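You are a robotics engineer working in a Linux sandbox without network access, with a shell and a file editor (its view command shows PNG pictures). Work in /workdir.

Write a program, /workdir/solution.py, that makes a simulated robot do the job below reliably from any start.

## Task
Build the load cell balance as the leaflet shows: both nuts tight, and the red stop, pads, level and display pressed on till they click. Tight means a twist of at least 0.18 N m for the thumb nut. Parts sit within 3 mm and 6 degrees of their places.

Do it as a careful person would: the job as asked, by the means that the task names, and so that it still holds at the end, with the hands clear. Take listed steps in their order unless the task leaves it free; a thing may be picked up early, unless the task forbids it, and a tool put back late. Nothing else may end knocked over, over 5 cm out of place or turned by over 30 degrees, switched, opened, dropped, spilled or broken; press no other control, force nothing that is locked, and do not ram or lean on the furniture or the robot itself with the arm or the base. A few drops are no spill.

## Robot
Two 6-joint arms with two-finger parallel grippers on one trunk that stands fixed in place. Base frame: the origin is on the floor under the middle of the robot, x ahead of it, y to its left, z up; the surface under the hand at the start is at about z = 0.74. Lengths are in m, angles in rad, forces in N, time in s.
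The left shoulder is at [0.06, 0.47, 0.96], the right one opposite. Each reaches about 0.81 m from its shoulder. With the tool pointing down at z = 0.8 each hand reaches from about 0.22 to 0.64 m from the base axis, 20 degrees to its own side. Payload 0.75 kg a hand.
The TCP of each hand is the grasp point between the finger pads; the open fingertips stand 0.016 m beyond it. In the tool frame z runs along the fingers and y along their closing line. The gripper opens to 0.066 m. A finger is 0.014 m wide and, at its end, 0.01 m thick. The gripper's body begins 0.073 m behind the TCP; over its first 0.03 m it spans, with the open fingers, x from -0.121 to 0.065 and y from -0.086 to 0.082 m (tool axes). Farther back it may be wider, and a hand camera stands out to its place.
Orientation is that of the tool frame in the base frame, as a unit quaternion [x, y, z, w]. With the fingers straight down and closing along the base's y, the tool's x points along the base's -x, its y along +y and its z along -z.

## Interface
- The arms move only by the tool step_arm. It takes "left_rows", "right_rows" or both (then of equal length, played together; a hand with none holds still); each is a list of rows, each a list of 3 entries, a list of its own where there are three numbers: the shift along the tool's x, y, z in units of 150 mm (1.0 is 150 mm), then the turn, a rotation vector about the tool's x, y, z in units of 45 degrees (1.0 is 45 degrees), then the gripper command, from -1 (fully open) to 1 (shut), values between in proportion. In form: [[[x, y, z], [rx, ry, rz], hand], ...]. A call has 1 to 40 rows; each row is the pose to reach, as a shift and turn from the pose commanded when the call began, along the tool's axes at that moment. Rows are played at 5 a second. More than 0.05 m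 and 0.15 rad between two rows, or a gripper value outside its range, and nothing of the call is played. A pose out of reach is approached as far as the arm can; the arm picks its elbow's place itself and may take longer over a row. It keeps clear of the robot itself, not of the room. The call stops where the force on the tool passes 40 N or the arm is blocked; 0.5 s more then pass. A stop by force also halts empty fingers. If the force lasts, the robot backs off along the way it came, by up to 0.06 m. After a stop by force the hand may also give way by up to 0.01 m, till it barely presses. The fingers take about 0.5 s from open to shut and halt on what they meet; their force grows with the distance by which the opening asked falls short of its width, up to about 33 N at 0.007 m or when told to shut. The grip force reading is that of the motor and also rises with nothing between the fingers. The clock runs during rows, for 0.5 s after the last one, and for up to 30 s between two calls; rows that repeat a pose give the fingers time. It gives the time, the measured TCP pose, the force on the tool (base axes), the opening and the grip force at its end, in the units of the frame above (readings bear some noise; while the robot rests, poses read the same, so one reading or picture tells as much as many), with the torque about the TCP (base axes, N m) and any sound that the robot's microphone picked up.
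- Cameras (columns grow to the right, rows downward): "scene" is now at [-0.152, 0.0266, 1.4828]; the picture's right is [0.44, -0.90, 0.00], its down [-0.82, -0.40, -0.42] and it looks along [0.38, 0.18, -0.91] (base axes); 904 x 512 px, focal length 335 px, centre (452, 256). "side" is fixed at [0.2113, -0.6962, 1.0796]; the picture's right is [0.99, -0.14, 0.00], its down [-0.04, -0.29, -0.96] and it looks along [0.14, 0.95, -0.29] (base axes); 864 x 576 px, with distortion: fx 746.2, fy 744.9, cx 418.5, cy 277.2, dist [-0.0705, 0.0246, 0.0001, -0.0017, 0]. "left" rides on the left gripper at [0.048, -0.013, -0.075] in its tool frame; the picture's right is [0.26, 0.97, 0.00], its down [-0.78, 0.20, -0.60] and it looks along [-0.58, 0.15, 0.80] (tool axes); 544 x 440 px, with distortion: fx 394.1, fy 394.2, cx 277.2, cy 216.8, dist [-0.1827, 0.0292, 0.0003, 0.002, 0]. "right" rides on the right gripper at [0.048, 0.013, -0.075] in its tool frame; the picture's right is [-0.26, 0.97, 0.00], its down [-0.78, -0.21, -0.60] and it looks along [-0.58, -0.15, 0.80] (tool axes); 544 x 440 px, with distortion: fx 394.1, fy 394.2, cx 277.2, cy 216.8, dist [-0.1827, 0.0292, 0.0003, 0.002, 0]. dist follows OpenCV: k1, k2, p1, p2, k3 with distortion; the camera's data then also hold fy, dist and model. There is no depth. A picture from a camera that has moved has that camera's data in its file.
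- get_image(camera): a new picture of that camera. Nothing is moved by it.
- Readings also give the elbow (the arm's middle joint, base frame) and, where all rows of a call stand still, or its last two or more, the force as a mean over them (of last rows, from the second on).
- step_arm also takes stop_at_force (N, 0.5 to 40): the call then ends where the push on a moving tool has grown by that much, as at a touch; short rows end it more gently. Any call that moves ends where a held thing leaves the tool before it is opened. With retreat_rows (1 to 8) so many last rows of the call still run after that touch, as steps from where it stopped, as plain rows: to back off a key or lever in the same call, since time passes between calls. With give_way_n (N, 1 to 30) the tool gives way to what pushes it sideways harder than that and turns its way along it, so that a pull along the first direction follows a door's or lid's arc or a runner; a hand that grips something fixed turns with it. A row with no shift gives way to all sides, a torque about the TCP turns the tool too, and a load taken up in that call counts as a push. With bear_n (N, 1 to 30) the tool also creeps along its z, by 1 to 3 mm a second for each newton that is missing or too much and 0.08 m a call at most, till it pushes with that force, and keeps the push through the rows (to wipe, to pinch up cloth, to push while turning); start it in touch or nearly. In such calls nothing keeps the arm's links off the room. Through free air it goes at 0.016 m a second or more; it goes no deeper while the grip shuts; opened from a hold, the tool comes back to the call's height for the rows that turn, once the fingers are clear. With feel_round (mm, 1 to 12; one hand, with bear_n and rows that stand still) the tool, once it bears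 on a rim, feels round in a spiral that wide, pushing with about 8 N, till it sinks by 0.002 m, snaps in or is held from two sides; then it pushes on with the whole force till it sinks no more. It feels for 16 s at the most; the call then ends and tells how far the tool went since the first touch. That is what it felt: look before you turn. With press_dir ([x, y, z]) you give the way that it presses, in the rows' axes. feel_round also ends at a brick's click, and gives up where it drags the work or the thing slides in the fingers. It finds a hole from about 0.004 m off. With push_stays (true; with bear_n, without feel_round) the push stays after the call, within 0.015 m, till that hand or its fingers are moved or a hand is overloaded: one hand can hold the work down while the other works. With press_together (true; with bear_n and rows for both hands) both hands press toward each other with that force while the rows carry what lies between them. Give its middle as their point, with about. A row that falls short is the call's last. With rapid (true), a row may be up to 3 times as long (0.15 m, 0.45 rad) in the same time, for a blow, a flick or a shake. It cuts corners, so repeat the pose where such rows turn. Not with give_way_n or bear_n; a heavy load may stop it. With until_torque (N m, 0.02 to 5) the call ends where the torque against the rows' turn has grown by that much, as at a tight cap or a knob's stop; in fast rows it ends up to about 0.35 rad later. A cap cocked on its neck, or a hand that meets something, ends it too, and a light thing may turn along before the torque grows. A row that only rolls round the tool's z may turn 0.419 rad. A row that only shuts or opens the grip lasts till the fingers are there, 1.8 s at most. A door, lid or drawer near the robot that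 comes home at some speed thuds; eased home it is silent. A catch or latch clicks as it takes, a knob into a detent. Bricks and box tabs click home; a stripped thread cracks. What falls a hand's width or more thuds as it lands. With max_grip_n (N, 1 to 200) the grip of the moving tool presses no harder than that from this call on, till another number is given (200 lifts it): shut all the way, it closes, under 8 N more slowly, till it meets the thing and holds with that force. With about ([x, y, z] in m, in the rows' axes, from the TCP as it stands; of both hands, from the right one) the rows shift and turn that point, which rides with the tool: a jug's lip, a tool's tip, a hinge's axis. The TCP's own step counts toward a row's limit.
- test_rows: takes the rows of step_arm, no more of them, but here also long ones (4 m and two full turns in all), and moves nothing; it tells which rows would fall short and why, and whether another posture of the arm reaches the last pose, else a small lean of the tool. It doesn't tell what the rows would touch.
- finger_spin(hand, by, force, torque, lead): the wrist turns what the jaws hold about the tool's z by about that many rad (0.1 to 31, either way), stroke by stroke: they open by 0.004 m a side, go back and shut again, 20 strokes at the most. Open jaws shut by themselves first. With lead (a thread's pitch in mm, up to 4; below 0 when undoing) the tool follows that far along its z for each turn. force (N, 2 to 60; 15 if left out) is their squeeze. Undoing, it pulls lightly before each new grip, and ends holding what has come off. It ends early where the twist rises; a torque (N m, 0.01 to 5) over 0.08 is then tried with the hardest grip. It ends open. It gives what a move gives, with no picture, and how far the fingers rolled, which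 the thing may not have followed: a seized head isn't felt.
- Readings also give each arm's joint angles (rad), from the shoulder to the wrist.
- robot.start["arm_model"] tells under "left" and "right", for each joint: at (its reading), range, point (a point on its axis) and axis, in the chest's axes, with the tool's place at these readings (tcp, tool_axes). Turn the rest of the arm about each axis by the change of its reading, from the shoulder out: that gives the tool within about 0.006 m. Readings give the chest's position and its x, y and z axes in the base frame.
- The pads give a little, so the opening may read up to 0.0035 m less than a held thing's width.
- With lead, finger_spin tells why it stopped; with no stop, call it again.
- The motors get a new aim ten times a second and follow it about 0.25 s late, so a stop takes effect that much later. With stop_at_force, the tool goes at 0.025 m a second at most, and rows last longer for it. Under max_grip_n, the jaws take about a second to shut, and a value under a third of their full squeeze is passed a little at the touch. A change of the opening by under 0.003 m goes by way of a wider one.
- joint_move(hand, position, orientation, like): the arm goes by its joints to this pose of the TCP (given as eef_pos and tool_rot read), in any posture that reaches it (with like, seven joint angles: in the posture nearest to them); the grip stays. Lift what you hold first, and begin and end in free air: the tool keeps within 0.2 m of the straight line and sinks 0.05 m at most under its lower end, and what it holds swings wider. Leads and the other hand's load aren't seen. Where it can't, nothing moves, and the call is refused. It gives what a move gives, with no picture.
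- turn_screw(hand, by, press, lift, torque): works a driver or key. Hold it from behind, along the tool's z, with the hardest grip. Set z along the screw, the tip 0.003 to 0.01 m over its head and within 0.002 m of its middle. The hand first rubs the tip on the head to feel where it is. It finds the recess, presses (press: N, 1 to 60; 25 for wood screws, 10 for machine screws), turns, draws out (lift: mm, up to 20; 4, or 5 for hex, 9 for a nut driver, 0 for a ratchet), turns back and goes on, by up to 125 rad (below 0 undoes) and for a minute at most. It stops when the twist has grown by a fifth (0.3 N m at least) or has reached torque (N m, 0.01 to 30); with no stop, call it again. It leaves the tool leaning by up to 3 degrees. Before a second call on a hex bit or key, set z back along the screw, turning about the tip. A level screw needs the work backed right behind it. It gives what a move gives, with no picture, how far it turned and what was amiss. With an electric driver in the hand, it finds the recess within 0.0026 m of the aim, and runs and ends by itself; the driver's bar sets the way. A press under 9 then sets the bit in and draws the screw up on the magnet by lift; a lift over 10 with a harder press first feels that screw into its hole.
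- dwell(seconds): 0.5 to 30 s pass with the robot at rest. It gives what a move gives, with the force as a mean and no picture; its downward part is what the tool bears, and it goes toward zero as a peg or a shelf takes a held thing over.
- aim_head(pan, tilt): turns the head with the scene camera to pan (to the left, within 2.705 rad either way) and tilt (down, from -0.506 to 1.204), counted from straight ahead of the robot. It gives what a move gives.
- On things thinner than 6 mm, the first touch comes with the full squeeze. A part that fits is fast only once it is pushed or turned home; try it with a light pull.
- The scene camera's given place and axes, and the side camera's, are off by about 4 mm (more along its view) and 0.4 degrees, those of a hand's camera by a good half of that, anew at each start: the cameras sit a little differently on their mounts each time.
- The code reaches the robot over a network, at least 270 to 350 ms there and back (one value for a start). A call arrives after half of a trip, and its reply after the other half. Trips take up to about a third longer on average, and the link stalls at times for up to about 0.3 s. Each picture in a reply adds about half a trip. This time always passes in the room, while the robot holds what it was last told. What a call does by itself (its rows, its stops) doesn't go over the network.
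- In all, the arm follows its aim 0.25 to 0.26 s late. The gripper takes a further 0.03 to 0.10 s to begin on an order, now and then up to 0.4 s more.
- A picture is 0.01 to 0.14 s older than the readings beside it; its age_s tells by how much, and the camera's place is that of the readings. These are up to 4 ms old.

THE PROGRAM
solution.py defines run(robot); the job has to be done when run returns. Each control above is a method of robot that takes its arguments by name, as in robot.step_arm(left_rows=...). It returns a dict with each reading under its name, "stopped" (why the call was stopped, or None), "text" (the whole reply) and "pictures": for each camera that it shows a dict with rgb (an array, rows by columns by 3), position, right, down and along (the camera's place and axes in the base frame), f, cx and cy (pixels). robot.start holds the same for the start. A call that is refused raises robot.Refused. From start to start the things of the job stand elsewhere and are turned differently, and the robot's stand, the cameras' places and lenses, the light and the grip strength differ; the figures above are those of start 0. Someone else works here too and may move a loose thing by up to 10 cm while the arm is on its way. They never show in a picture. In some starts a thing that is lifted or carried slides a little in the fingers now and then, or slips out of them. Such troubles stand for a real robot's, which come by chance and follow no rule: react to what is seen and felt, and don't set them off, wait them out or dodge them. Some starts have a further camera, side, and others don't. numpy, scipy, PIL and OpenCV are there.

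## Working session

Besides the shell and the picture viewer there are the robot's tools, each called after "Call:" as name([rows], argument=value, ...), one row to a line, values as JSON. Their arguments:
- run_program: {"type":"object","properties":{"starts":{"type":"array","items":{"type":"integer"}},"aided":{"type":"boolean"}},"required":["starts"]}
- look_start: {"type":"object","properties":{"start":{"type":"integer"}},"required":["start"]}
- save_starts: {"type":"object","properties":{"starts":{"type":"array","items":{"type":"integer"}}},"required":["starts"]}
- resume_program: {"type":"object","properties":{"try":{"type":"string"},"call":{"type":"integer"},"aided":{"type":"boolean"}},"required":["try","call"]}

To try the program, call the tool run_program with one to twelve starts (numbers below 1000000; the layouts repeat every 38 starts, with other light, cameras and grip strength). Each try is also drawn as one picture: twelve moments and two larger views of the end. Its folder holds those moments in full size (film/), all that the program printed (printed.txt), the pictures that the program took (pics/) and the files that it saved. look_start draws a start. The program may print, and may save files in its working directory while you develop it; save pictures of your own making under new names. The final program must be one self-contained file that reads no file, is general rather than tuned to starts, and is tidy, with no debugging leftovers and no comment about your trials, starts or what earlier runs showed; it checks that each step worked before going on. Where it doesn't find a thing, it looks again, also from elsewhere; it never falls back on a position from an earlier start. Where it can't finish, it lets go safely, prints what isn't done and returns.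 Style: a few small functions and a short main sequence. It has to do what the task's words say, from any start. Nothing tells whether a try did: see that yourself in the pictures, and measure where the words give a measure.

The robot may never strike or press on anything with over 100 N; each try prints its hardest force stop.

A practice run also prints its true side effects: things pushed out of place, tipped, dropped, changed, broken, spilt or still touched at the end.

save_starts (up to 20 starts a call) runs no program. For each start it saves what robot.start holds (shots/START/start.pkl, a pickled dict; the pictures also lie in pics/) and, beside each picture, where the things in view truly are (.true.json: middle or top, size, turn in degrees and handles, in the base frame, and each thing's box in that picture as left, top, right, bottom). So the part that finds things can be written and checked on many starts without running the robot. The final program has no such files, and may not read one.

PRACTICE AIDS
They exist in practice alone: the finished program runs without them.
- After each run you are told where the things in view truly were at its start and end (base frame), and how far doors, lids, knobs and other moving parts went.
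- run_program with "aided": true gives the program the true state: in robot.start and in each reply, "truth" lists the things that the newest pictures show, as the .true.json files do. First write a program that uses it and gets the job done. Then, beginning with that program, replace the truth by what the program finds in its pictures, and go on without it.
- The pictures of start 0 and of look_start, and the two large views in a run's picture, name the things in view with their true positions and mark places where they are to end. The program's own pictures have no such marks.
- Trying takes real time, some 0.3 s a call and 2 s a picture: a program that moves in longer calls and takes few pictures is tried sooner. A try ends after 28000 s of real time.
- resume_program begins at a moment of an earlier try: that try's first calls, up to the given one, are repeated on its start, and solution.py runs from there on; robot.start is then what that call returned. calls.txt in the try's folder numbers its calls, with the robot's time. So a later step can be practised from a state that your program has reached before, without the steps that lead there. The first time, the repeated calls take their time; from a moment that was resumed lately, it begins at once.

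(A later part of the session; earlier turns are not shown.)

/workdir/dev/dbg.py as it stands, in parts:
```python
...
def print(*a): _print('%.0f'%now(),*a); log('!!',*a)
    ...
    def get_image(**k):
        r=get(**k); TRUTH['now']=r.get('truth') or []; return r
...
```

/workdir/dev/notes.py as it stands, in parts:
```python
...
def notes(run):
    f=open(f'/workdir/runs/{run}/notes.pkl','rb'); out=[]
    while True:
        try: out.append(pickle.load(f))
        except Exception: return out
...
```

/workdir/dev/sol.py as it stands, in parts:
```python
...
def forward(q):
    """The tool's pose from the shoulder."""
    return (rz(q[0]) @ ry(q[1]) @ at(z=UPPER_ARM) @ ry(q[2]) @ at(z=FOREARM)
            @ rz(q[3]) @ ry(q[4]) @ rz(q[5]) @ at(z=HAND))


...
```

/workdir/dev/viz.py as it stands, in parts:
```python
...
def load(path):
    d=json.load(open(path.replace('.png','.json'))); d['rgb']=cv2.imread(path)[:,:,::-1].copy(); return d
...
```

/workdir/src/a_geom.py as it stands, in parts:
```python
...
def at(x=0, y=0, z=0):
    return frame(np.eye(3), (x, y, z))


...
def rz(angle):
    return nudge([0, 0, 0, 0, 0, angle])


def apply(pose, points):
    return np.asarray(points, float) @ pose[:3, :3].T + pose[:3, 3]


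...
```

```bash
cd /workdir; grep -v found runs/019_start59/log.txt | cut -c1-130 | sed -n '11,75p'
```

```text
  [9] calib 0.97 112 [-0.6  0.2  0.4] [-3. -1.  1.]
  calibrated right 5 2 [  5.57  -2.8   -4.7  -23.29  -1.92  15.93] [-0.65  4.21  1.87] [ 0.24 -3.42 -0.38]
  red stop red stop left 40 0 [687. 166.]
  [10] sight 0.95 36 [-4.2 -2.2 -0.4] [-0. -0. -0.]
  [11] sight 0.82 31 [ 0.1  0.2 -0.4] [ 0. -0.  0.]
  grip 14.9 16 [-0.57  0.52  0.62]
  [12] held wide 0.96 22 [-0.7  0.6  1.5] [ -9. -55.   1.]
  [13] held 0.96 22 [ 0. -0.  0.] [-1.  3.  0.]
  [14] plate True 0.94 45 [0.2 0.4 0.5] [-3. -0. -4.]
  lined [-1.72 -0.11 -1.17] 0.92
  [15] held 0.96 22 [-0.1 -0.   0. ] [1. 1. 0.]
  [16] plate True 1.00 26 [ 0.1  0.2 -0.1] [ 0.  0. -0.]
  lined [-4.36 -0.36 -0.81] 0.91
  lower 1.5 [ 1.03 -2.09  6.64] [-0.5, 0.7, 7.6] False
  lower -1.29 [ 1.46 -2.53  6.84] [3.3, -3.2, 8.8] False
  [17] held 0.96 22 [-0.  0. -0.] [-0.  1. -0.]
  [18] plate True 1.00 22 [ 0.2  0.2 -0. ] [ 0. -0. -0.]
  lined [2.2  0.49 0.82] 0.92
  lower 1.5 [ 0.92 -1.25  6.42] [-1.7, 3.9, 5.3] False
  lower -1.29 [ 1.21 -1.94  6.32] [-9.0, 10.6, 6.9] False
  [19] held wide 1.00 23 [-0.9  0.2  0.4] [17. 75. -1.]
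  [20] plate True 1.00 23 [0.2 0.1 0. ] [ 0. -0.  1.]
  lined [-1.25 -0.1   0.22] 1.0
  lower 1.5 [ 1.02 -1.46  6.95] [-7.8, 10.7, 6.6] False
  lower -1.29 [ 1.64 -2.25  6.8 ] [-2.9, 3.8, 6.1] False
  [21] held 1.00 23 [-0. -0.  0.] [0. 2. 0.]
  [22] plate True 1.00 28 [0.3 0.1 0.1] [0. 0. 0.]
  lined [ 0.83 -0.56  0.2 ] 1.02
  lower 1.5 [ 0.33 -1.3   6.96] [-4.1, 5.5, 6.8] False
  lower -1.29 [ 1.6  -2.32  6.67] [-3.0, 4.6, 8.4] False
  [23] held 1.00 23 [ 0.  0. -0.] [ 2.  5. -0.]
  [24] plate True 1.00 28 [ 0.1 -0.1  0.1] [-0.  0.  1.]
  lined [-0.73 -0.62 -0.38] 1.02
  lower 1.5 [ 0.38 -1.51  6.74] [-5.2, 7.0, 6.2] False
  lower -1.29 [ 0.59 -1.39  6.65] [-7.9, 9.5, 9.8] False
  [25] held 1.00 23 [-0.1 -0.   0. ] [1. 4. 0.]
  [26] plate True 1.00 27 [ 0.   0.1 -0. ] [ 0.  0. -1.]
  lined [-0.08  0.3  -0.39] 1.01
  lower 1.5 [ 1.85 -1.91  6.89] [-4.4, 6.4, 5.7] False
  lower -1.29 [ 3.02 -1.93  6.42] [0.2, 1.1, 7.4] False
!! red stop: the red stop does not go on
  red stop red stop right 35 0 [588. -26.]
  [27] sight 0.97 37 [-2.7  0.3 -0.5] [ 0. -0.  0.]
  [28] sight 0.92 35 [ 0.1 -0.1 -0.2] [-0. -0. -0.]
  grip 14.6 16 [0.25 0.78 0.74]
  [29] held wide 1.00 19 [-1.6 -0.3  1.7] [ 34. -32.   0.]
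  [30] held 1.00 19 [ 0.2  0.1 -0.1] [-2.  4.  0.]
  [31] plate True 0.95 39 [0.1 0.1 0.3] [ 1.  1. -0.]
  lined [-1.44  0.91 -0.6 ] 1.23
  [32] held 1.00 19 [ 0.1  0.1 -0.1] [-2.  4.  0.]
  [33] plate True 1.00 16 [ 0.4 -0.1  0.3] [ 1. -0.  3.]
  lined [-0.82 -0.19 -0.43] 1.23
  lower 1.5 [0.19 0.44 6.39] [-7.9, -8.0, 9.1] False
  lower -1.29 [0.96 1.27 5.79] [-9.0, -8.0, 9.9] False
  [34] held wide 1.00 20 [-1.6 -1.4  1. ] [-122.  118.   -2.]
  [35] plate True 1.00 16 [ 0.1 -0.1  0.5] [ 0. -1.  1.]
  lined [-0.33  0.22  0.24] 1.38
  lower 1.5 [1.33 1.45 7.36] [0.0, -0.8, 6.8] False
  lower -1.29 [2.98 2.9  7.17] [-5.5, -8.2, 8.7] False
  [36] held 0.95 20 [-0.  -0.1  0. ] [ 1. -1.  0.]
  [37] plate True 1.00 16 [-0.   0.6  0.5] [0. 0. 2.]
  lined [-0.16 -0.33 -0.04] 1.38
  lower 1.5 [1.74 0.59 7.34] [-6.4, -7.7, 7.6] False
  lower -1.29 [2.77 1.84 7.15] [-0.9, -1.2, 7.4] False
  [38] held 1.00 21 [ 0. -0.  0.] [-1. -0.  0.]
```

```bash
cd /workdir; dev/py dev/notes.py 0 19/64:29,30,33,34 19/59:11,12,15,16 19/59:28,29,32,33
```

```text
(no output)
```

View /tmp/n.png

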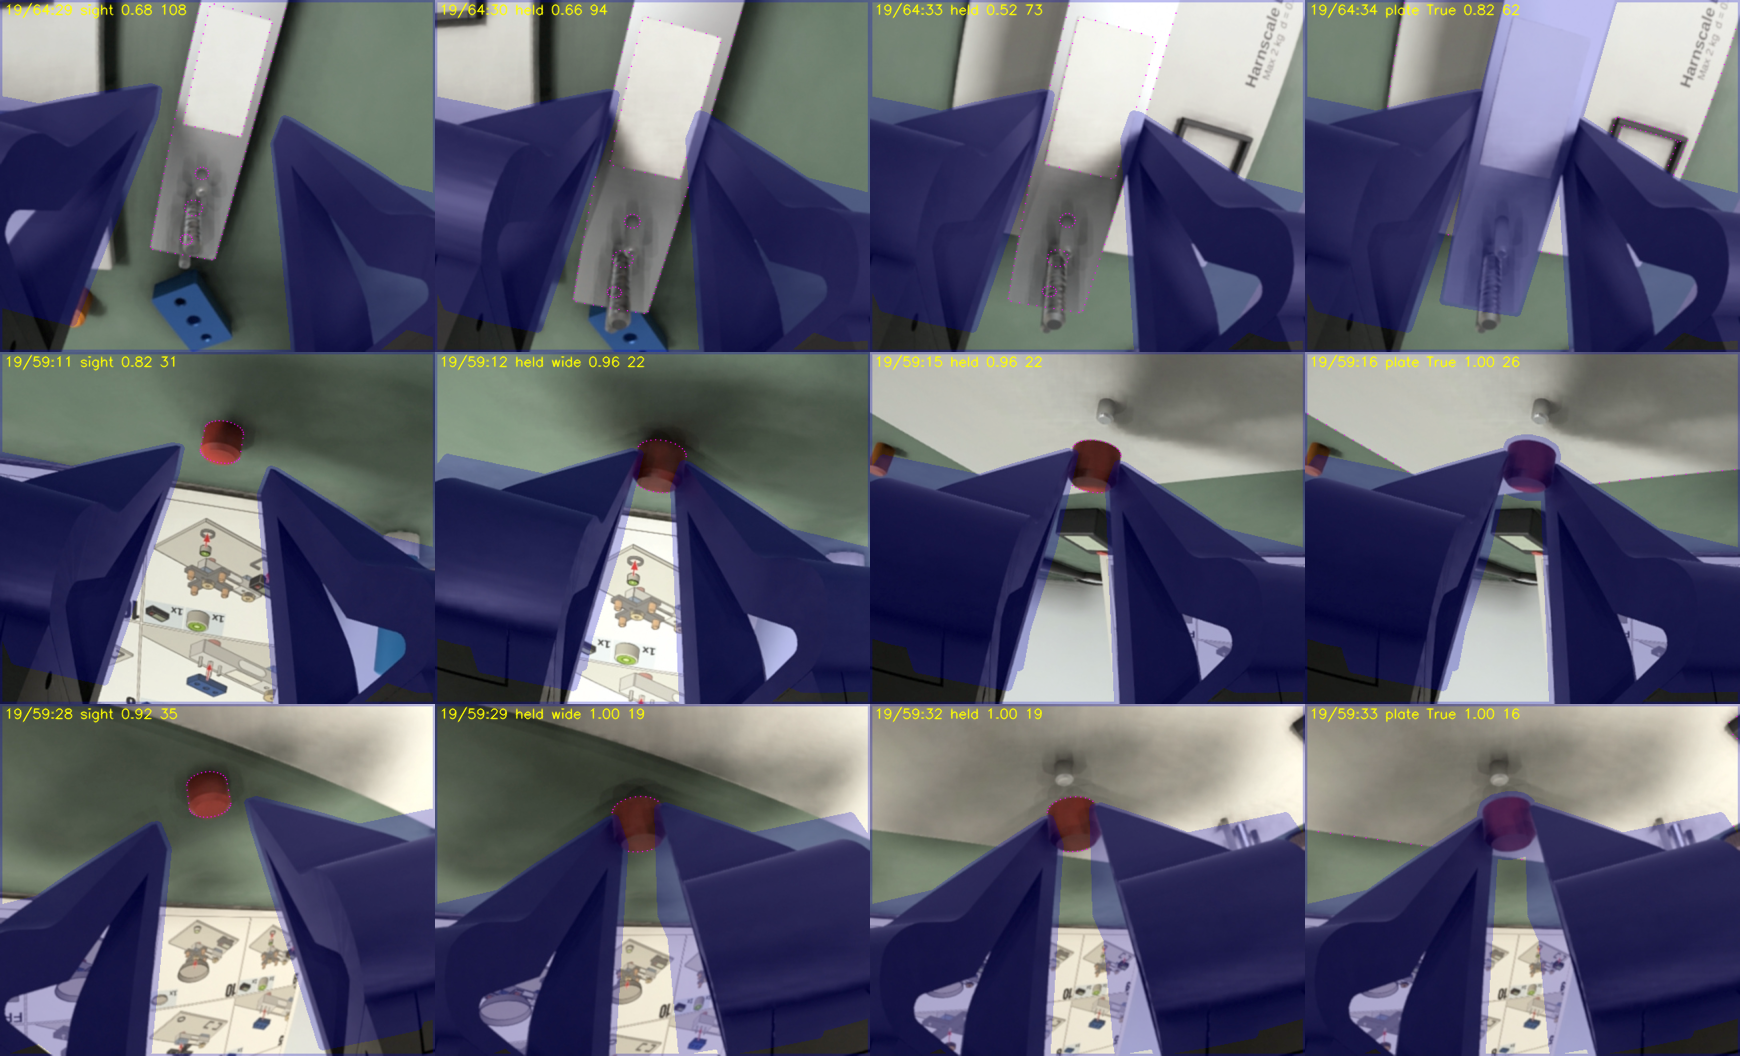

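```bash
cd /workdir; grep -v found runs/019_start59/log.txt | cut -c1-130 | sed -n '92,112p'; echo; sed -n '/kept load cell/,$p' runs/019_start48/log.txt | grep -v found | cut -c1-170 | head -48
```

```text
  [44] sight 1.00 38 [-1.2  1.4 -1. ] [ 0.  0. -0.]
  [45] sight 1.00 38 [-0.1  0.1 -0.3] [-0.  0. -0.]
  grip 15.1 16 [-1.28  0.59  0.51]
  [46] held 1.00 18 [-0.1  0.9  0.4] [ 3.  1. -0.]
  [47] held 1.00 18 [-0.   0.  -0.1] [-0. -1. -0.]
  [48] plate True 0.98 43 [-0.3 -0.2 -0.4] [ 0.  0. -3.]
  lined [0.04 0.89 0.63] 0.85
  [49] held 1.00 18 [ 0.  0. -0.] [0. 0. 0.]
  [50] plate True 0.86 19 [ 1.5  0.6 -1.3] [-1.  2. -2.]
  lined [ 0.01 -1.16  1.7 ] 0.85
  lower 1.5 [0.48 1.01 4.55] [-12.2, -11.8, 7.0] False
  lower -1.29 [0.38 1.31 4.16] [-9.5, -9.9, 9.7] False
    ['heard: snap']
  lower -4.07 [-0.34  0.76 -1.25] [1.3, 1.6, 12.5] True
    ['heard: pop']
  [51] plate True 0.97 37 [-0.6  0.1 -0.1] [0. 0. 3.]
  [52] built 1.00 38 [ 0.2  0.5 -0.3] [ 0. -0. -0.]
kept red stop t=420.4 cpu 43
  first spacer spacer left 10 0 [438. 247.]
  [53] sight 0.90 103 [-2.7 -1.1  0.2] [ 0.  0. 63.]
  [54] sight 0.85 97 [ 0.4  0.3 -0.2] [-0.  0. -0.]

kept load cell t=389.2 cpu 50
  first nut thumb nut left 15 0 [618. 292.]
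  [56] sight 0.97 83 [-6.1 -0.6 -0.8] [ 0.  0. -0.]
  [57] sight 0.95 82 [-0.3 -0.1 -0.1] [-0.  0. -0.]
  grip 24.8 26 [-0.46  0.45  0.02]
  [58] held 0.87 53 [0.1 0.4 0.8] [-1.  5.  0.]
  staging [303.  97. 740.]
  first nut thumb nut left 0 0 [303.  97.]
  [59] sight 0.92 78 [ 3.1  2.8 -0.1] [-0.  0.  0.]
  [60] sight 0.95 80 [ 0.1 -0.  -0.3] [-0.  0.  0.]
  grip 24.7 26 [ 0.17 -0.07 -0.56]
  [61] held 0.85 53 [-0.7 -0.5  0.2] [-5.  4.  0.]
  [62] held 0.76 47 [-0.1 -0.1  0.1] [-3. -1.  0.]
  [63] plate True 0.94 77 [ 0.2  0.6 -0.4] [5. 2. 4.]
  lined [1.33 1.   2.21] 0.75
  [64] held 0.82 51 [-0.  -0.2  0.1] [-2.  6. -0.]
  [65] plate True 0.89 75 [0.  0.3 0.1] [5. 4. 1.]
  lined [-0.95  0.1  -0.45] 0.77
  lower 3.0 [ 0.92 -1.87  7.36] [-10.0, 13.1, 5.3] False
  lower 1.0 [ 1.56 -2.72  6.2 ] [8.7, -11.3, 11.3] False
  [66] plate True 0.92 158 [-0.5 -0.5  0.4] [ 2. -0.  1.]
  [67] built 0.15 13 [5.1 2.3 2.5] [-0.  0.  0.]
  [68] plate True 0.88 140 [ 0.4  0.3 -0.3] [1. 4. 0.]
  [69] built 0.29 25 [ 4.7 -1.7  0.8] [0. 0. 0.]
  [70] plate True 0.94 198 [-0.1 -0.3 -0.1] [ 1.  0. -1.]
  [71] built 0.29 25 [2.3 3.9 1.5] [-0.  0. -0.]
  [72] plate True 0.94 94 [ 0.2  0.6 -0. ] [-0.  1. -1.]
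  [73] built 0.16 14 [4.3 0.4 0.9] [0. 0. 0.]
!! first nut: the first nut is not to be seen on its seat
  first nut thumb nut left 15 0 [648. 349.]
  [74] sight 0.27 23 [ 1.1 -1.8 -0.2] [ 0.  0. -0.]
!! first nut: the thumb nut is not where it seemed to be
  first nut thumb nut left 15 0 [645. 349.]
  [75] sight 0.32 28 [20.4  2.8 -0.2] [-0. -0.  0.]
!! first nut: the thumb nut is not where it seemed to be
  first nut thumb nut left 15 0 [648. 349.]
  [76] sight 0.28 24 [15.5  2.5 -0.1] [ 0. -0.  0.]
!! first nut: the thumb nut is not where it seemed to be
  first nut thumb nut left 35 0 [579. 148.]
  [77] sight 0.97 83 [-2.2 -0.6 -0.4] [0. 0. 0.]
  [78] sight 0.94 81 [ 0.1 -0.1 -0.2] [0. 0. 0.]
  grip 24.8 26 [ 2.42 -2.11  2.29]
  [79] held 0.68 42 [-2.1 -0.3 -0.2] [ 1.  8. -3.]
  staging [366.  97. 740.]
  first nut thumb nut left 0 0 [366.  97.]
  [80] sight 0.92 78 [ 1.8 -0.1 -0.6] [-0.  0. -0.]
  [81] sight 0.95 80 [ 0.1 -0.1 -0.2] [0. 0. 0.]
  grip 24.8 26 [-1.72  0.28 -0.1 ]
```

```bash
cd /workdir; for s in 0 1 27 3 30 48 51 52 59; do echo == $s; grep -E "screw|effort" runs/019_start$s/log.txt | cut -c1-150; grep -E "regrip" runs/019_start$s/log.txt | sed -n '1p;$p' | cut -c1-150; done; grep -c . runs/019_start0/calls.txt; grep kept runs/019_start0/log.txt
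```

```text
== 0
  screw 0.0 -0.13 2.6 [-0.64  0.67  1.57 -0.03  0.96 -0.13]
  effort [0.32 0.2  0.3 ] [-0.07, -0.14, 0.39] [-0.29 -0.18  0.16] 24.3
  effort [0.19 0.23 0.24] [-0.04, -0.16, 0.29] [-0.39 -0.26  0.27] 24.4
  effort [0.18 0.21 0.21] [0.13, 0.09, 0.28] [ 0.11 -0.25 -0.14] 24.5
  screwed [386.31 205.28 786.84] (384.0 214.0 795.0 54.0) (363.0 131.0 768.0 -89.0) (386.0 161.0 791.0 -89.0)
  regrip [ 0.34 -0.46  1.27] [385.58 206.65 792.43] 24.6 (387.0 213.0 801.0 -3.0) (365.0 130.0 768.0 -90.0)
  regrip [ 0.26 -0.38  0.65] [384.03 207.22 787.09] 24.6 (384.0 214.0 795.0 56.0) (363.0 131.0 768.0 -89.0)
== 1
  screw 0.0 0.04 2.6 [-0.75  0.92  1.1  -0.03  1.09  0.04]
  effort [0.36 0.26 0.12] [0.16, -0.12, 0.23] [-0.22 -0.2  -0.12] 24.2
  effort [0.28 0.26 0.22] [-0.07, -0.2, 0.27] [-0.2  -0.3   0.09] 24.7
  effort [0.24 0.27 0.19] [0.27, 0.17, 0.18] [ 0.29 -0.5   0.19] 24.5
  screwed [430.91 107.61 788.18] (437.0 113.0 795.0 -164.0) (415.0 30.0 768.0 -90.0) (438.0 60.0 791.0 -90.0)
  regrip [-0.28 -0.82  0.6 ] [432.54 108.92 793.22] 24.6 (437.0 113.0 801.0 142.0) (415.0 30.0 768.0 -90.0)
  regrip [-0.13 -0.05  0.75] [432.63 108.42 787.75] 24.4 (437.0 113.0 795.0 -163.0) (415.0 30.0 768.0 -90.0)
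== 27
  screw 0.0 0.02 2.6 [-0.51  0.67  1.56 -0.01  0.88  0.02]
  effort [0.15 0.13 0.19] [0.12, -0.08, 0.2] [ 0.09 -0.41  0.18] 24.5
  effort [0.24 0.17 0.17] [-0.03, -0.36, 0.21] [-1.01  0.48  0.13] 24.6
  effort [0.33 0.03 0.27] [0.04, 0.27, 0.34] [-0.31 -0.31  0.2 ] 24.5
  screwed [424.36 264.11 788.24] (437.0 263.0 795.0 -142.0) (415.0 180.0 768.0 -90.0) (438.0 210.0 791.0 -90.0)
  regrip [-0.17 -0.8  -0.07] [426.48 265.19 792.67] 24.5 (437.0 263.0 801.0 158.0) (415.0 180.0 768.0 -90.0)
  regrip [0.76 0.04 0.87] [425.96 264.76 787.74] 24.6 (437.0 263.0 795.0 -141.0) (415.0 180.0 768.0 -90.0)
== 3
  screw 0.0 -0.02 2.6 [-0.84  1.07  0.82  0.04  1.23 -0.02]
  effort [0.19 0.29 0.35] [-0.04, 0.05, 0.42] [ 0.43 -3.58  0.2 ] 24.6
  effort [0.2  0.21 0.19] [-0.08, -0.18, 0.21] [ 0.01 -0.51  0.41] 24.9
  effort [0.1  0.16 0.16] [0.1, -0.03, 0.27] [-1.    0.57 -0.36] 25.0
  effort [0.15 0.16 0.23] [0.23, 0.0, 0.26] [-1.33  1.37 -0.15] 25.0
  screwed [442.33  64.32 788.29] (435.0 64.0 795.0 94.0) (414.0 -19.0 768.0 -89.0) (436.0 10.0 791.0 -89.0)
  regrip [-1.06  1.57 -1.62] [443.59  64.99 793.08] 24.6 (437.0 63.0 801.0 40.0) (415.0 -20.0 768.0 -90.0)
  regrip [ 0.11  0.18 -1.41] [441.99  66.03 787.67] 24.8 (435.0 64.0 795.0 94.0) (414.0 -19.0 768.0 -89.0)
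== 30
  screw 0.0 -0.18 2.6 [-0.62  0.95  1.05 -0.01  1.12 -0.18]
  effort [0.29 0.37 0.17] [-0.14, -0.05, 0.22] [-0.5 -0.2 -0. ] 24.7
  effort [0.22 0.35 0.15] [0.18, 0.24, 0.15] [ 0.3 -0.3  0.1] 24.8
  effort [0.15 0.25 0.17] [0.18, 0.12, 0.23] [-1.    0.9   0.61] 25.2
  screwed [489.38 165.28 789.05] (478.0 167.0 795.0 114.0) (460.0 83.0 768.0 -87.0) (480.0 114.0 791.0 -88.0)
  regrip [0.22 0.9  0.04] [489.45 166.52 792.6 ] 24.7 (487.0 163.0 801.0 55.0) (465.0 80.0 768.0 -90.0)
  regrip [ 0.25 -0.65  0.92] [481.81 170.12 787.93] 24.6 (478.0 167.0 795.0 115.0) (460.0 83.0 768.0 -87.0)
== 48
  screw 0.0 0.09 2.6 [-0.92  1.1   0.75 -0.08  1.3   0.09]
  effort [0.31 0.21 0.2 ] [0.04, 0.03, 0.29] [ 0.27  0.12 -0.04] 24.6
  effort [0.27 0.22 0.19] [-0.07, -0.09, 0.24] [-0.1   0.51 -0.1 ] 24.7
  effort [0.25 0.23 0.2 ] [-0.05, -0.07, 0.23] [ 0.07 -0.73  0.02] 24.3
  screwed [388.08  20.12 787.64] (380.0 16.0 795.0 -87.0) (361.0 -67.0 768.0 -88.0) (383.0 -37.0 791.0 -87.0)
  regrip [ 0.62  1.12 -2.48] [387.46  20.4  793.27] 24.6 (387.0 13.0 801.0 -128.0) (365.0 -70.0 768.0 -90.0)
  regrip [-0.16  0.43  1.83] [381.45  23.36 787.41] 24.6 (380.0 16.0 795.0 -86.0) (361.0 -67.0 768.0 -88.0)
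== 51
  screw 0.0 -0.08 2.6 [-0.61  0.78  1.38  0.05  1.02 -0.08]
  effort [0.19 0.14 0.21] [0.17, 0.15, 0.25] [-0.29 -1.31  0.42] 24.7
  effort [0.17 0.2  0.16] [0.27, 0.14, 0.23] [-0.33  0.44  1.15] 24.7
  effort [0.2  0.25 0.24] [-0.07, -0.18, 0.22] [-0.3  -0.31  0.2 ] 24.4
  screwed [436.45 216.49 787.03] (437.0 213.0 795.0 -171.0) (415.0 130.0 768.0 -90.0) (437.0 160.0 791.0 -90.0)
  regrip [-0.14  0.22  0.09] [435.74 217.43 793.37] 24.6 (437.0 213.0 801.0 129.0) (415.0 130.0 768.0 -90.0)
  regrip [0.14 0.12 0.43] [436.24 217.36 787.58] 24.9 (437.0 213.0 795.0 -169.0) (415.0 130.0 768.0 -90.0)
== 52
  screw 0.0 -0.04 2.6 [-0.86  0.84  1.26  0.08  1.04 -0.04]
  effort [0.23 0.17 0.25] [0.14, 0.2, 0.3] [-0.45  0.65  0.21] 24.6
  effort [0.11 0.18 0.18] [0.07, -0.05, 0.18] [-1.18 -0.26  0.14] 24.7
  effort [0.09 0.24 0.2 ] [-0.14, -0.22, 0.18] [0.38 0.4  0.19] 24.6
  effort [0.12 0.22 0.19] [0.12, -0.12, 0.14] [-0.62  0.32  0.33] 24.5
  screwed [391.29 117.18 788.47] (385.0 114.0 795.0 171.0) (364.0 31.0 768.0 -89.0) (386.0 60.0 791.0 -90.0)
  regrip [0.21 0.71 0.49] [392.   118.8  794.32] 24.8 (387.0 113.0 801.0 108.0) (365.0 30.0 768.0 -90.0)
  regrip [ 1.02 -0.31  0.05] [390.17 118.74 789.06] 25.0 (385.0 114.0 795.0 172.0) (364.0 31.0 768.0 -89.0)
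== 59
  screw 5.0 -0.0 1.47 [-0.75  1.13  0.69 -0.04  1.2  -0.  ]
  effort [0.21 0.23 0.18] [-0.29, -0.08, 0.17] [ 0.38 -0.52  0.37] 25.1
  effort [0.16 0.24 0.2 ] [-0.32, 0.02, 0.19] [ 0.29 -0.89  0.68] 24.8
  effort [0.18 0.22 0.16] [-0.25, -0.1, 0.17] [-1.38  0.52  0.92] 24.9
  screwed [489.36  58.82 787.4 ] (487.0 63.0 795.0 -36.0) (465.0 -20.0 768.0 -90.0) (488.0 9.0 791.0 -90.0)
  regrip [-0.26 -0.11 -0.43] [488.82  59.46 793.  ] 24.8 (487.0 63.0 801.0 -95.0) (465.0 -20.0 768.0 -90.0)
  regrip [ 0.76 -0.21  1.45] [489.59  59.06 787.61] 24.7 (487.0 63.0 795.0 -35.0) (465.0 -20.0 768.0 -90.0)
235
kept red stop t=128.4 cpu 17
kept first spacer t=186.7 cpu 25
kept load cell t=258.3 cpu 41
kept first nut t=501.9 cpu 50
```

```bash
cd /workdir; grep -l "heard: pop" runs/*/log.txt runs/*/printed.txt 2>/dev/null; grep -h -o "heard: [a-z ]*" runs/*/log.txt | sort | uniq -c; ls runs/019_start59; dev/py - <<'E'
import pickle,numpy as np
np.set_printoptions(precision=3,suppress=True,linewidth=200)
f=open('/workdir/runs/019_start59/moves.pkl','rb'); M=[]
while True:
    try: M.append(pickle.load(f))
    except Exception: break
for m in M:
    if 405<m['t']<421: print(m['t'],m['who'],(m['command']-m['q'])*1000,m['force'],round(m['gap'],1))
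E
sed -n '1,3p' runs/019_start59/calls.txt; awk '$0~/ 4[01][0-9]\./' runs/019_start59/calls.txt | cut -c1-200
```

```text
runs/019_start52/log.txt
runs/019_start59/log.txt
runs/019_start64/log.txt
      3 heard: pop
     25 heard: snap
calls.txt
film
film.png
first nut.pkl
first spacer.pkl
load cell.pkl
log.txt
moves.pkl
notes.pkl
pics
printed.txt
red stop.pkl
solution.py
407.1 ['follow', 'move', 'settle', 'line_up'] [  1.271 -43.854  -1.653   3.793  -8.778  -6.61 ] [-3.2, -3.7, -2.4] 15.1
408.9 ['follow', 'move', 'settle', 'line_up'] [ -2.147 -44.36   -4.779   4.21    2.074  -6.452] [11.8, 12.1, -3.6] 15.1
410.9 ['follow', 'move', 'lower', 'insert'] [ 2.077 -2.401 -6.713  0.053 -2.759 -3.377] [-12.2, -11.8, 7.0] 15.1
412.8 ['follow', 'move', 'lower', 'insert'] [ 0.979  0.816 -1.445 -4.222 -8.89   5.532] [-9.5, -9.9, 9.7] 15.1
414.9 ['follow', 'move', 'lower', 'insert'] [-4.521 -3.223 -1.98  -2.818 -8.969 -0.87 ] [1.3, 1.6, 12.5] 15.1
416.1 ['relax', 'let_go', 'fit_on', 'mount'] [ -0.833 -26.414  -1.283  -0.312  -7.798   1.325] [-9.8, -9.2, -4.2] 15.1
417.9 ['grip', 'let_go', 'fit_on', 'mount'] [ -1.963 -26.258   2.049   5.828 -11.122  -3.789] [-4.5, -4.5, 0.3] 27.9
420.4 ['follow', 'move', 'let_go', 'fit_on'] [  1.514 -58.621  -0.479  -0.197  -6.811  -1.778] [-0.6, 0.2, -5.8] 27.9
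1 1.0 s joint_move
2 2.1 s joint_move
3 6.0 s step_arm
173 400.0 s step_arm
174 400.3 s get_image
175 402.8 s step_arm
176 404.9 s step_arm
177 407.1 s step_arm
178 408.9 s step_arm
179 410.9 s step_arm
180 412.8 s step_arm
181 414.9 s step_arm
182 416.1 s step_arm
183 417.9 s step_arm
```

```bash
cd /workdir; for s in 52 64; do grep -B6 -A3 "heard: pop" runs/019_start$s/log.txt | cut -c1-130; done; dev/py - <<'E'
import pickle,numpy as np
from notes import notes
np.set_printoptions(precision=1,suppress=True,linewidth=200)
for s in (52,64,59,0,1):
    N=notes('019_start%d'%s)
    T=[t for n in N for t in (n['truth'] or []) if 'stop' in t['name']]
    print(s,T[-1])
E
cat runs/019_start59/printed.txt | cut -c1-300
```

```text
  [16] plate True 1.00 22 [ 0.5 -0.6  0.3] [-0. -0. -4.]
  lined [2.55 0.09 2.36] 0.73
  lower 1.5 [ 0.52 -0.08  4.52] [-7.9, 12.1, 2.6] False
  lower -1.29 [ 0.73 -0.62  0.37] [-2.6, 5.6, 3.3] False
    ['heard: snap']
  lower -4.07 [ 1.12 -0.57 -1.48] [-9.6, 14.8, 3.9] True
    ['heard: pop']
  [17] plate True 0.94 30 [ 0.4 -0.3  0.2] [ 1.  1. -3.]
  [18] built 1.00 38 [ 0.  -0.6 -0.2] [-0. -0. -0.]
kept red stop t=130.2 cpu 16
  [16] plate True 1.00 18 [0.9 0.  0.3] [ 0. -0. -3.]
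  lined [ 1.25 -0.62  1.46] 0.73
  lower 1.5 [0.04 0.09 3.95] [-1.5, 1.0, 5.2] False
  lower -1.29 [ 0.62 -0.14  1.4 ] [-7.8, 8.0, 3.3] False
    ['heard: snap']
  lower -4.07 [ 0.62 -0.13 -1.12] [4.1, -5.8, 6.6] True
    ['heard: pop']
  [17] plate True 0.94 31 [ 2.1 -0.5 -1.5] [2. 2. 1.]
  [18] built 0.68 26 [-0.  -1.4 -0.2] [ 0.  0. -0.]
kept red stop t=128.2 cpu 17
52 {'name': 'overload stop', 'centre': [0.386, 0.008, 0.76], 'size': [0.016, 0.016, 0.012], 'yaw': 141.0, 'tilt': 0, 'foot_top_z': [0.754, 0.766]}
64 {'name': 'overload stop', 'centre': [0.487, 0.008, 0.76], 'size': [0.016, 0.016, 0.012], 'yaw': -24.0, 'tilt': 0, 'foot_top_z': [0.754, 0.766]}
59 {'name': 'overload stop', 'centre': [0.487, -0.043, 0.76], 'size': [0.016, 0.016, 0.012], 'yaw': 91.0, 'tilt': 0, 'foot_top_z': [0.754, 0.766]}
0 {'name': 'overload stop', 'centre': [0.386, 0.108, 0.76], 'size': [0.016, 0.016, 0.012], 'yaw': -66.0, 'tilt': 0, 'foot_top_z': [0.754, 0.766]}
1 {'name': 'overload stop', 'centre': [0.437, 0.007, 0.76], 'size': [0.016, 0.016, 0.012], 'yaw': -142.0, 'tilt': 0, 'foot_top_z': [0.754, 0.766]}
203 red stop: the red stop does not go on
345 red stop: the red stop does not go on
888 Not done: first nut, second spacer, carrier, second nut, pad 1, pad 2, pad 3, pad 4, level, display, pan
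```

```bash
cd /workdir; grep -l "feel_round" runs/*/solution.py dev/*.py 2>/dev/null; grep -n "feel_round" runs/*/solution.py | cut -c1-220 | head -5; dev/py - <<'E'
import pickle,numpy as np
np.set_printoptions(precision=1,suppress=True,linewidth=200)
for s in (59,48):
  f=open('/workdir/runs/019_start%d/moves.pkl'%s,'rb'); M=[]
  while True:
    try: M.append(pickle.load(f))
    except Exception: break
  print([(m['t']) for m in M if 'lower' in m['who']][:60])
E
awk '$2>120 && $2<140' runs/019_start59/calls.txt | tr '\n' ';'
```

```text
[122.2, 124.4, 137.6, 139.9, 153.5, 155.6, 168.8, 171.1, 184.2, 186.2, 199.3, 201.3, 269.3, 271.4, 280.4, 282.7, 294.1, 296.4, 309.9, 312.1, 325.4, 327.5, 341.1, 343.4, 410.9, 412.8, 414.9, 467.5, 469.6, 482.9, 485.4, 487.5, 489.7, 491.8, 493.9, 495.7, 497.6, 499.6, 501.7, 547.2, 549.1, 550.9, 553.0, 555.0, 556.9, 558.7, 609.1, 611.2]
[115.6, 128.0, 130.2, 139.2, 151.8, 154.0, 166.5, 168.5, 210.9, 213.1, 220.2, 222.2, 234.9, 237.1, 249.4, 251.4, 253.2, 255.0, 256.8, 258.8, 260.6, 262.8, 264.8, 267.0, 372.8, 374.6, 376.6, 378.6, 380.6, 382.4, 384.2, 463.7, 465.9, 648.2, 661.3, 673.8, 675.6]
46 122.2 s step_arm;47 124.4 s step_arm;48 126.4 s step_arm;49 126.7 s get_image;50 129.5 s step_arm;51 131.6 s step_arm;52 133.4 s step_arm;53 135.5 s step_arm;54 137.6 s step_arm;55 139.9 s step_arm;
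```

```bash
cd /workdir; cat > solution.py <<'E'
import numpy as np
from scipy.spatial.transform import Rotation
def show(r):
    print([l for l in r['text'].split('\n') if not l.startswith(('right','chest','head','left_joint','left_elbow','left_tool'))])
def run(robot):
    r=robot.start; show(r)
    R=Rotation.from_quat(r['left_tool_rot']).as_matrix()
    r=robot.step_arm(left_rows=[[[0,0,0],[0,0,0],1]]*2,bear_n=15,feel_round=4,press_dir=list(R.T@[0,0,-1])); show(r)
    r=robot.step_arm(left_rows=[[[0,0,0],[0,0,0],1]]*2); show(r)
    r=robot.step_arm(left_rows=[[[0,0,0],[0,0,0],0.15]]*2); show(r)
    r=robot.step_arm(left_rows=[[list(R.T@[0,0,z/150]),[0,0,0],0.15] for z in (10,20,30)]); show(r)
    robot.get_image(camera='left')
E
```

```text
(no output)
```

Call:
resume_program(try="019_start59", call=47, aided=true)

```text
start 59: the program ran to its end; ended at 131 s after 5 calls; force stops 0; side effects: none; picture: runs/020_start59/film.png
truly, at the start (base frame, m): blue spacer middle [0.435, 0.249, 0.746], turned 22.0 degrees; bar load cell middle [0.466, 0.343, 0.765], turned 12.0 degrees; blue spacer middle [0.595, 0.234, 0.746], turned -142.0 degrees; pan carrier middle [0.412, -0.304, 0.748], turned 105.0 degrees; round pan middle [0.572, -0.333, 0.753], turned -79.0 degrees; overload stop middle [0.682, 0.167, 0.746], turned 79.0 degrees; thumb nut middle [0.511, 0.241, 0.747], turned 6.0 degrees; thumb nut middle [0.484, 0.157, 0.747], turned -52.0 degrees; bubble level middle [0.546, 0.144, 0.748], turned 126.0 degrees; display module middle [0.63, -0.14, 0.751], turned -6.0 degrees; pan pad middle [0.416, 0.137, 0.749], turned 5.0 degrees; pan pad middle [0.344, 0.072, 0.749], turned -104.0 degrees; pan pad middle [0.438, 0.178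, 0.749], turned -135.0 degrees; pan pad middle [0.473, -0.21, 0.749], turned 95.0 degrees; balance base middle [0.465, -0.02, 0.768], turned -90.0 degrees; blue weight case middle [0.4, 0.43, 0.748], turned -84.0 degrees
truly, at the end (base frame, m): blue spacer middle [0.435, 0.249, 0.746], turned 22.0 degrees; bar load cell middle [0.466, 0.343, 0.765], turned 12.0 degrees; blue spacer middle [0.595, 0.234, 0.746], turned -142.0 degrees; pan carrier middle [0.412, -0.304, 0.748], turned 105.0 degrees; round pan middle [0.572, -0.333, 0.753], turned -79.0 degrees; overload stop middle [0.492, -0.049, 0.763], turned 49.0 degrees; thumb nut middle [0.511, 0.241, 0.747], turned 6.0 degrees; thumb nut middle [0.484, 0.157, 0.747], turned -52.0 degrees; bubble level middle [0.546, 0.144, 0.748], turned 126.0 degrees; display module middle [0.63, -0.14, 0.751], turned -6.0 degrees; pan pad middle [0.416, 0.137, 0.749], turned 5.0 degrees; pan pad middle [0.344, 0.072, 0.749], turned -104.0 degrees; pan pad middle [0.438, 0.178, 0.749], turned -135.0 degrees; pan pad middle [0.473, -0.21, 0.749], turned 95.0 degrees; balance base middle [0.465, -0.02, 0.768], turned -90.0 degrees; green tipped slug middle [0.405, -0.46, 0.76], turned 0.0 degrees
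['time: 121.1', 'left_eef_pos: [0.488, -0.0432, 0.7858]', 'left_contact_force: [-6.0, 5.3, 9.2]', 'left_torque: [-0.15, -0.16, -0.03]', 'left_finger_gap: 0.0144', 'left_finger_force: 32.6', "left joints allow a turn about the tool's z of: [3.316, -2.793]"]
['time: 126.0', 'left_eef_pos: [0.4902, -0.045, 0.7811]', 'left_contact_force: [-1.4, 1.7, 1.9]', 'left_mean force: [-0.91, 1.5, 11.07]', 'left_torque: [0.03, 0.08, -0.01]', 'left_finger_gap: 0.0147', 'left_finger_force: 32.8', "left joints allow a turn about the tool's z of: [3.316, -2.793]", 'the left tool went since the first touch: [0.0021, -0.002, -0.005]', 'stopped in row 2 (left hand): it sank and bears again, or is held from two sides; the commanded pose is now the measured one']
['time: 127.3', 'left_eef_pos: [0.4903, -0.0451, 0.7814]', 'left_contact_force: [-0.9, 1.9, 0.8]', 'left_mean force: [-1.54, 2.62, 0.9]', 'left_torque: [-0.09, -0.04, 0.02]', 'left_finger_gap: 0.0147', 'left_finger_force: 32.6', "left joints allow a turn about the tool's z of: [3.316, -2.793]"]
['time: 128.7', 'left_eef_pos: [0.4895, -0.0454, 0.7812]', 'left_contact_force: [-1.6, 1.5, -0.8]', 'left_mean force: [-0.79, 0.33, -0.04]', 'left_torque: [-0.21, -0.15, -0.08]', 'left_finger_gap: 0.0279', 'left_finger_force: 0.0', "left joints allow a turn about the tool's z of: [3.316, -2.793]"]
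['time: 130.2', 'left_eef_pos: [0.4872, -0.0422, 0.7912]', 'left_contact_force: [7.7, -10.6, -5.9]', 'left_torque: [-0.12, -0.12, -0.05]', 'left_finger_gap: 0.0279', 'left_finger_force: 0.0', "left joints allow a turn about the tool's z of: [3.316, -2.793]"]
```

```bash
cd /workdir; cat > dev/relerr.py <<'E'
# believed less true place of the held part relative to the base, at each look over the seat
from notes import *
import glob
np.set_printoptions(precision=1,suppress=True,linewidth=200)
NM={'red stop':('overload',6),'spacer':('spacer',6),'load cell':('load cell',25.5),'thumb nut':('thumb',7),'carrier':('carrier',8),'pad':('pan pad',9.5),'level':('level',8),'display':('display',11),'pan':('round pan',13)}
for run in sys.argv[2:]:
  for d in sorted(glob.glob('/workdir/runs/%s*'%run)):
    N=notes(os.path.basename(d)); out={}
    for i,n in enumerate(N[:-1]):
        if n['tag'].startswith('held') and N[i+1]['tag'].startswith('plate') and n['truth'] and sys.argv[1] in n['kind']:
            p=N[i+1]; name,h=NM[n['kind']]
            base=[t for t in n['truth'] if 'base' in t['name']]; T=[t for t in n['truth'] if name in t['name']]
            if not base or not T: continue
            c=apply(n['fit'],(0,0,h)); t=min(T,key=lambda t:norm(np.array(t['centre'])*1000-c))
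            bt=at(*np.array(base[0]['centre'][:2])*1000,754)@rz(np.radians(base[0]['yaw']+90))
            camb=n['pose']; cama=p['pose']
            c=apply(cama@inv(camb),c)
            e=apply(inv(p['prior']),c)-apply(inv(bt),np.array(t['centre'])*1000)
            tool=min(n['tools'],key=lambda T:norm(T[:3,3]-c))
            out.setdefault(n['kind'],[]).append('%d:%s l%d t%s'%(i,e,np.degrees(np.arccos(-tool[2,2])),t['tilt']))
    for k,v in out.items(): print(os.path.basename(d),k,' '.join(v[1:7]))
E
dev/py dev/relerr.py stop 019; dev/py dev/relerr.py nut 019
```

```text
Traceback (most recent call last):
  File "/workdir/dev/relerr.py", line 8, in <module>
    N=notes(os.path.basename(d)); out={}
            ^^
NameError: name 'os' is not defined. Did you forget to import 'os'?
Traceback (most recent call last):
  File "/workdir/dev/relerr.py", line 8, in <module>
    N=notes(os.path.basename(d)); out={}
            ^^
NameError: name 'os' is not defined. Did you forget to import 'os'?
```

```bash
cd /workdir; sed -i 's/^import glob/import glob,os/' dev/relerr.py; dev/py dev/relerr.py stop 019; dev/py dev/relerr.py nut 019
```

```text
019_start0 red stop 15:[-0.1 -0.3 -0.5] l0 t1
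019_start1 red stop 15:[ 0.9 -0.4 -1.7] l10 t0
019_start27 red stop 15:[ 0.6 -0.  -0.7] l2 t0
019_start3 red stop 15:[ 0.3 -0.3  0. ] l19 t0
019_start30 red stop 15:[ 0.7 -0.1 -0.2] l28 t1
019_start46 red stop 15:[ 0.3 -0.4 -0.7] l1 t1
019_start48 red stop 15:[-1.1  1.8  1.2] l33 t1 17:[-0.6  1.8  0.7] l33 t1 19:[-0.8  2.6  1.7] l33 t10 21:[-1.7  2.   1.7] l41 t2 23:[-0.9  2.4  0.9] l40 t6
019_start51 red stop 15:[ 0.5 -0.2 -0.4] l19 t1
019_start52 red stop 15:[ 0.4 -0.9 -1.4] l1 t1
019_start59 red stop 15:[-1.6  2.6  0.4] l36 t3 17:[-1.6  2.5  0.3] l36 t3 19:[-2.2  2.4  0.8] l36 t8 21:[-1.9  1.8  0.5] l41 t3 23:[-2.2  2.5  0.9] l41 t4 25:[-2.1  2.6  0.7] l41 t4
019_start60 red stop 15:[-0.4  0.1  0.7] l28 t2
019_start64 red stop 15:[ 1.  -0.6 -0.7] l20 t1
019_start0 thumb nut 44:[ 0.2  0.1 -0.4] l0 t0
019_start1 thumb nut 42:[-0.7 -0.6 -0.6] l0 t0
019_start27 thumb nut 61:[ 0.1 -0.2 -0.5] l0 t0
019_start3 thumb nut 46:[ 0.8  0.2 -1. ] l0 t0
019_start30 thumb nut 44:[ 0.2 -0.3 -0.9] l0 t0
019_start48 thumb nut 64:[ 0.5  0.4 -0.5] l0 t0 83:[ 0.5 -0.  -0.2] l0 t0 85:[ 0.5 -0.  -0. ] l0 t0 87:[ 1.1  0.4 -0.1] l1 t1 89:[ 1.3  0.1 -0.3] l1 t6
019_start51 thumb nut 42:[ 0.7  0.4 -0.4] l0 t0
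019_start52 thumb nut 88:[-0.3 -1.1  0.8] l0 t0
019_start59 thumb nut 78:[-0.  -0.1 -0.2] l5 t0
019_start64 thumb nut 77:[ 0.1 -0.6  0.4] l2 t1
```

```bash
cd /workdir; cat > dev/mv.py <<'E'
import pickle,numpy as np,sys
from sol import *
np.set_printoptions(precision=1,suppress=True,linewidth=220,sign=' ')
def moves(run):
    f=open('/workdir/runs/%s/moves.pkl'%run,'rb'); M=[]
    while True:
        try: M.append(pickle.load(f))
        except Exception: return M
def fmt(v): return ' '.join('%6.1f'%x for x in v)
if __name__=='__main__':
    M=moves(sys.argv[1]); a,b=map(float,sys.argv[2:4]); last=None
    for m in M:
        if a<=m['t']<=b:
            goal=m['command']-m['lag'][m['way'],range(6)]
            e=(forward(m['q'])-forward(goal))[:3,3]
            print('%.0f %-14s'%(m['t'],','.join(m['who'][1:3])[-14:]),''.join(map(str,m['way'])),'dq',fmt((m['q']-last)*1000) if last is not None else fmt([0]*6),'| c-q',fmt((m['command']-m['q'])*1000),'| e',fmt(e))
        last=m['q']
E
dev/py dev/mv.py 019_start48 428 470; echo; dev/py dev/mv.py 019_start48 98 132
```

```text
433 ravel,approach 010110 dq  -41.3   53.0 -209.6  186.9  411.3 -466.2 | c-q   -2.5   -1.9  -14.2   -0.9    4.2    3.4 | e    0.7    0.2   -0.0
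436 move,approach  010100 dq   -1.6   82.1  -27.9   -1.0  -53.3    2.4 | c-q   -1.1   -0.5  -16.5    0.1    0.2    1.9 | e   -0.6   -0.1    0.1
439 move,pick      010100 dq   -2.1   62.5   -6.3    3.4  -49.2   -2.9 | c-q    1.1   -5.3   -9.3   -3.0   -8.4    4.6 | e   -0.8   -0.6   -0.5
441 move,settle    101001 dq    1.2   -1.7    1.2   -3.6   -3.1    0.9 | c-q    3.4  -44.5    1.7   -3.5   -5.3    5.0 | e   -0.5   -1.0   -0.0
442 move,settle    101101 dq    1.1   -2.9    3.1    1.1   -2.0    0.4 | c-q    3.0  -42.7    2.2   -0.5   -6.7    5.7 | e   -0.1   -0.4    0.6
444 pick,mount     101101 dq    0.4   -1.2    2.3   -0.1   -1.2    0.6 | c-q    2.5  -41.6   -0.1   -0.5   -5.5    5.1 | e   -0.3    0.5    0.2
446 move,pick      100111 dq    1.0  -43.5   -8.0    2.2   48.9    1.0 | c-q    1.7  -46.8  -10.0   -2.6    4.2    3.2 | e    1.6   -1.0   -0.5
450 travel,fit_on  110111 dq   44.6  247.1 -744.9    4.7  501.6   38.2 | c-q    6.1   -9.6   -1.1   -5.2   -6.9   11.5 | e   -1.1   -0.8   -1.2
453 move,settle    111101 dq    4.6   27.4   54.1   -0.5  -82.8    8.8 | c-q    3.1  -10.1   -0.0   -1.5   -6.6    0.2 | e    0.2    1.6   -2.2
456 move,settle    011000 dq   -2.3    2.0   16.8   -1.1  -32.5   -2.9 | c-q   -0.4  -10.4    0.8   -5.3   -4.0   -0.3 | e   -0.2   -0.5   -0.6
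458 move,settle    101010 dq    2.1   -4.5   16.7   -1.1  -10.4   -3.0 | c-q    3.3  -42.4  -15.6   -4.6   11.5    2.1 | e   -0.6    1.7   -2.9
460 move,settle    010011 dq    0.2   -0.8   -7.3   -3.1   15.7    6.4 | c-q   -2.2   -5.7  -13.8   -1.5    0.8   -1.7 | e   -1.6    2.1   -0.3
462 move,settle    010100 dq   -0.7    2.1   -6.9    2.0   -9.6    1.7 | c-q   -2.0   -6.2  -13.2    0.1    1.8   -5.4 | e    0.6   -0.7    0.5
464 move,lower     011100 dq   -0.6    8.8   -6.3   -0.0   -2.9   -9.4 | c-q   -1.5   -4.7    4.7    0.5   -8.2    1.3 | e    0.9   -1.8    4.4
466 move,lower     011101 dq   -0.4   -0.9    6.0    1.4  -13.2   -1.1 | c-q   -1.1   -1.0    0.3   -0.8    0.7    5.2 | e    1.6   -2.6    5.2
468 mount,do       011101 dq   -7.0   -0.3    0.5   -5.0    2.5 1488.1 | c-q    5.9   -0.7   -0.2    4.1   -1.8   11.9 | e   -2.7   -5.0    5.3
470 let_go,fit_on  011101 dq    0.1   -0.8   -1.8   -1.2    5.2    0.8 | c-q    1.0  -25.0   -7.1   -0.8   -5.4   -1.0 | e   -3.4    2.0  -10.5

99 pick,mount     110111 dq    0.4    4.6   -8.0   -4.2    4.7    2.9 | c-q    1.2  -11.6   -1.0    2.9   -9.9   -4.9 | e    0.9    1.1   -0.0
101 move,pick      101110 dq    2.9  -29.4    9.5    8.8   36.6   -8.1 | c-q    0.7  -59.5    5.2   -2.0   -2.0    0.5 | e   -0.6    3.9   -9.8
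105 travel,fit_on  001110 dq -280.6 -253.0  356.0  -26.2  -91.1    3.6 | c-q   -4.2  -55.8    1.4    7.3    0.8   -7.9 | e    1.6    2.1   -1.5
109 move,settle    010110 dq   -7.9   96.7 -110.2   16.8   11.5  -21.4 | c-q   -1.2   -6.8   -6.4   -3.8   -8.2    6.7 | e   -0.6    0.0    1.3
111 move,settle    111001 dq    0.7   17.0   -1.5   -6.2  -19.7    9.8 | c-q    3.3   -9.1    7.7   -7.2  -12.2    8.2 | e   -0.1   -0.8    0.4
113 move,settle    101001 dq    1.6   -2.9    7.3   -5.7   -7.1    7.4 | c-q    2.0  -54.4    2.5   -1.5   -6.0    0.8 | e    0.2    0.0    0.4
116 move,lower     010100 dq   -2.8    6.6   -5.6    4.2  -12.5   -6.0 | c-q    0.5   -0.2   -5.1   -3.1   -4.6    4.3 | e    0.4   -2.8    6.5
118 move,insert    101111 dq    1.2  -19.1    4.1    4.7   27.0   -3.6 | c-q    3.4  -55.8    3.3   -5.0    1.0    7.1 | e   -0.0   -0.3   -0.2
120 move,settle    110001 dq    3.5    8.7    0.7   -8.5  -18.3   13.2 | c-q    0.3   -3.4   -8.9    0.2   -0.3   -3.6 | e    2.1   -0.6    3.5
122 move,settle    010110 dq   -0.6    7.0   -5.1    2.8   13.6   -8.2 | c-q   -3.6   -6.8   -4.5    0.0   -5.7    0.8 | e    0.7    0.8   -0.6
124 move,settle    001100 dq    0.0   -4.6    6.8   -0.5   -2.2    0.6 | c-q   -4.4  -52.7   -0.3    1.0   -6.5   -0.0 | e    0.2    1.6    0.1
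126 move,settle    010100 dq   -5.0    4.4   -2.3   10.3   -3.6  -12.3 | c-q   -0.3   -7.7   -7.8   -8.7   -5.7   11.9 | e   -1.4    0.1   -1.6
128 move,lower     110001 dq    1.4    1.7   -0.7   -5.5   -3.5    8.5 | c-q    3.3    3.8   -9.1   -6.7  -14.6    5.9 | e   -0.8   -0.1    5.1
130 move,lower     110001 dq    1.0    3.6   -2.6   -3.7   -7.7    4.3 | c-q    2.3    5.7   -7.2   -3.6  -11.7    2.2 | e    0.3   -1.2    7.3
```

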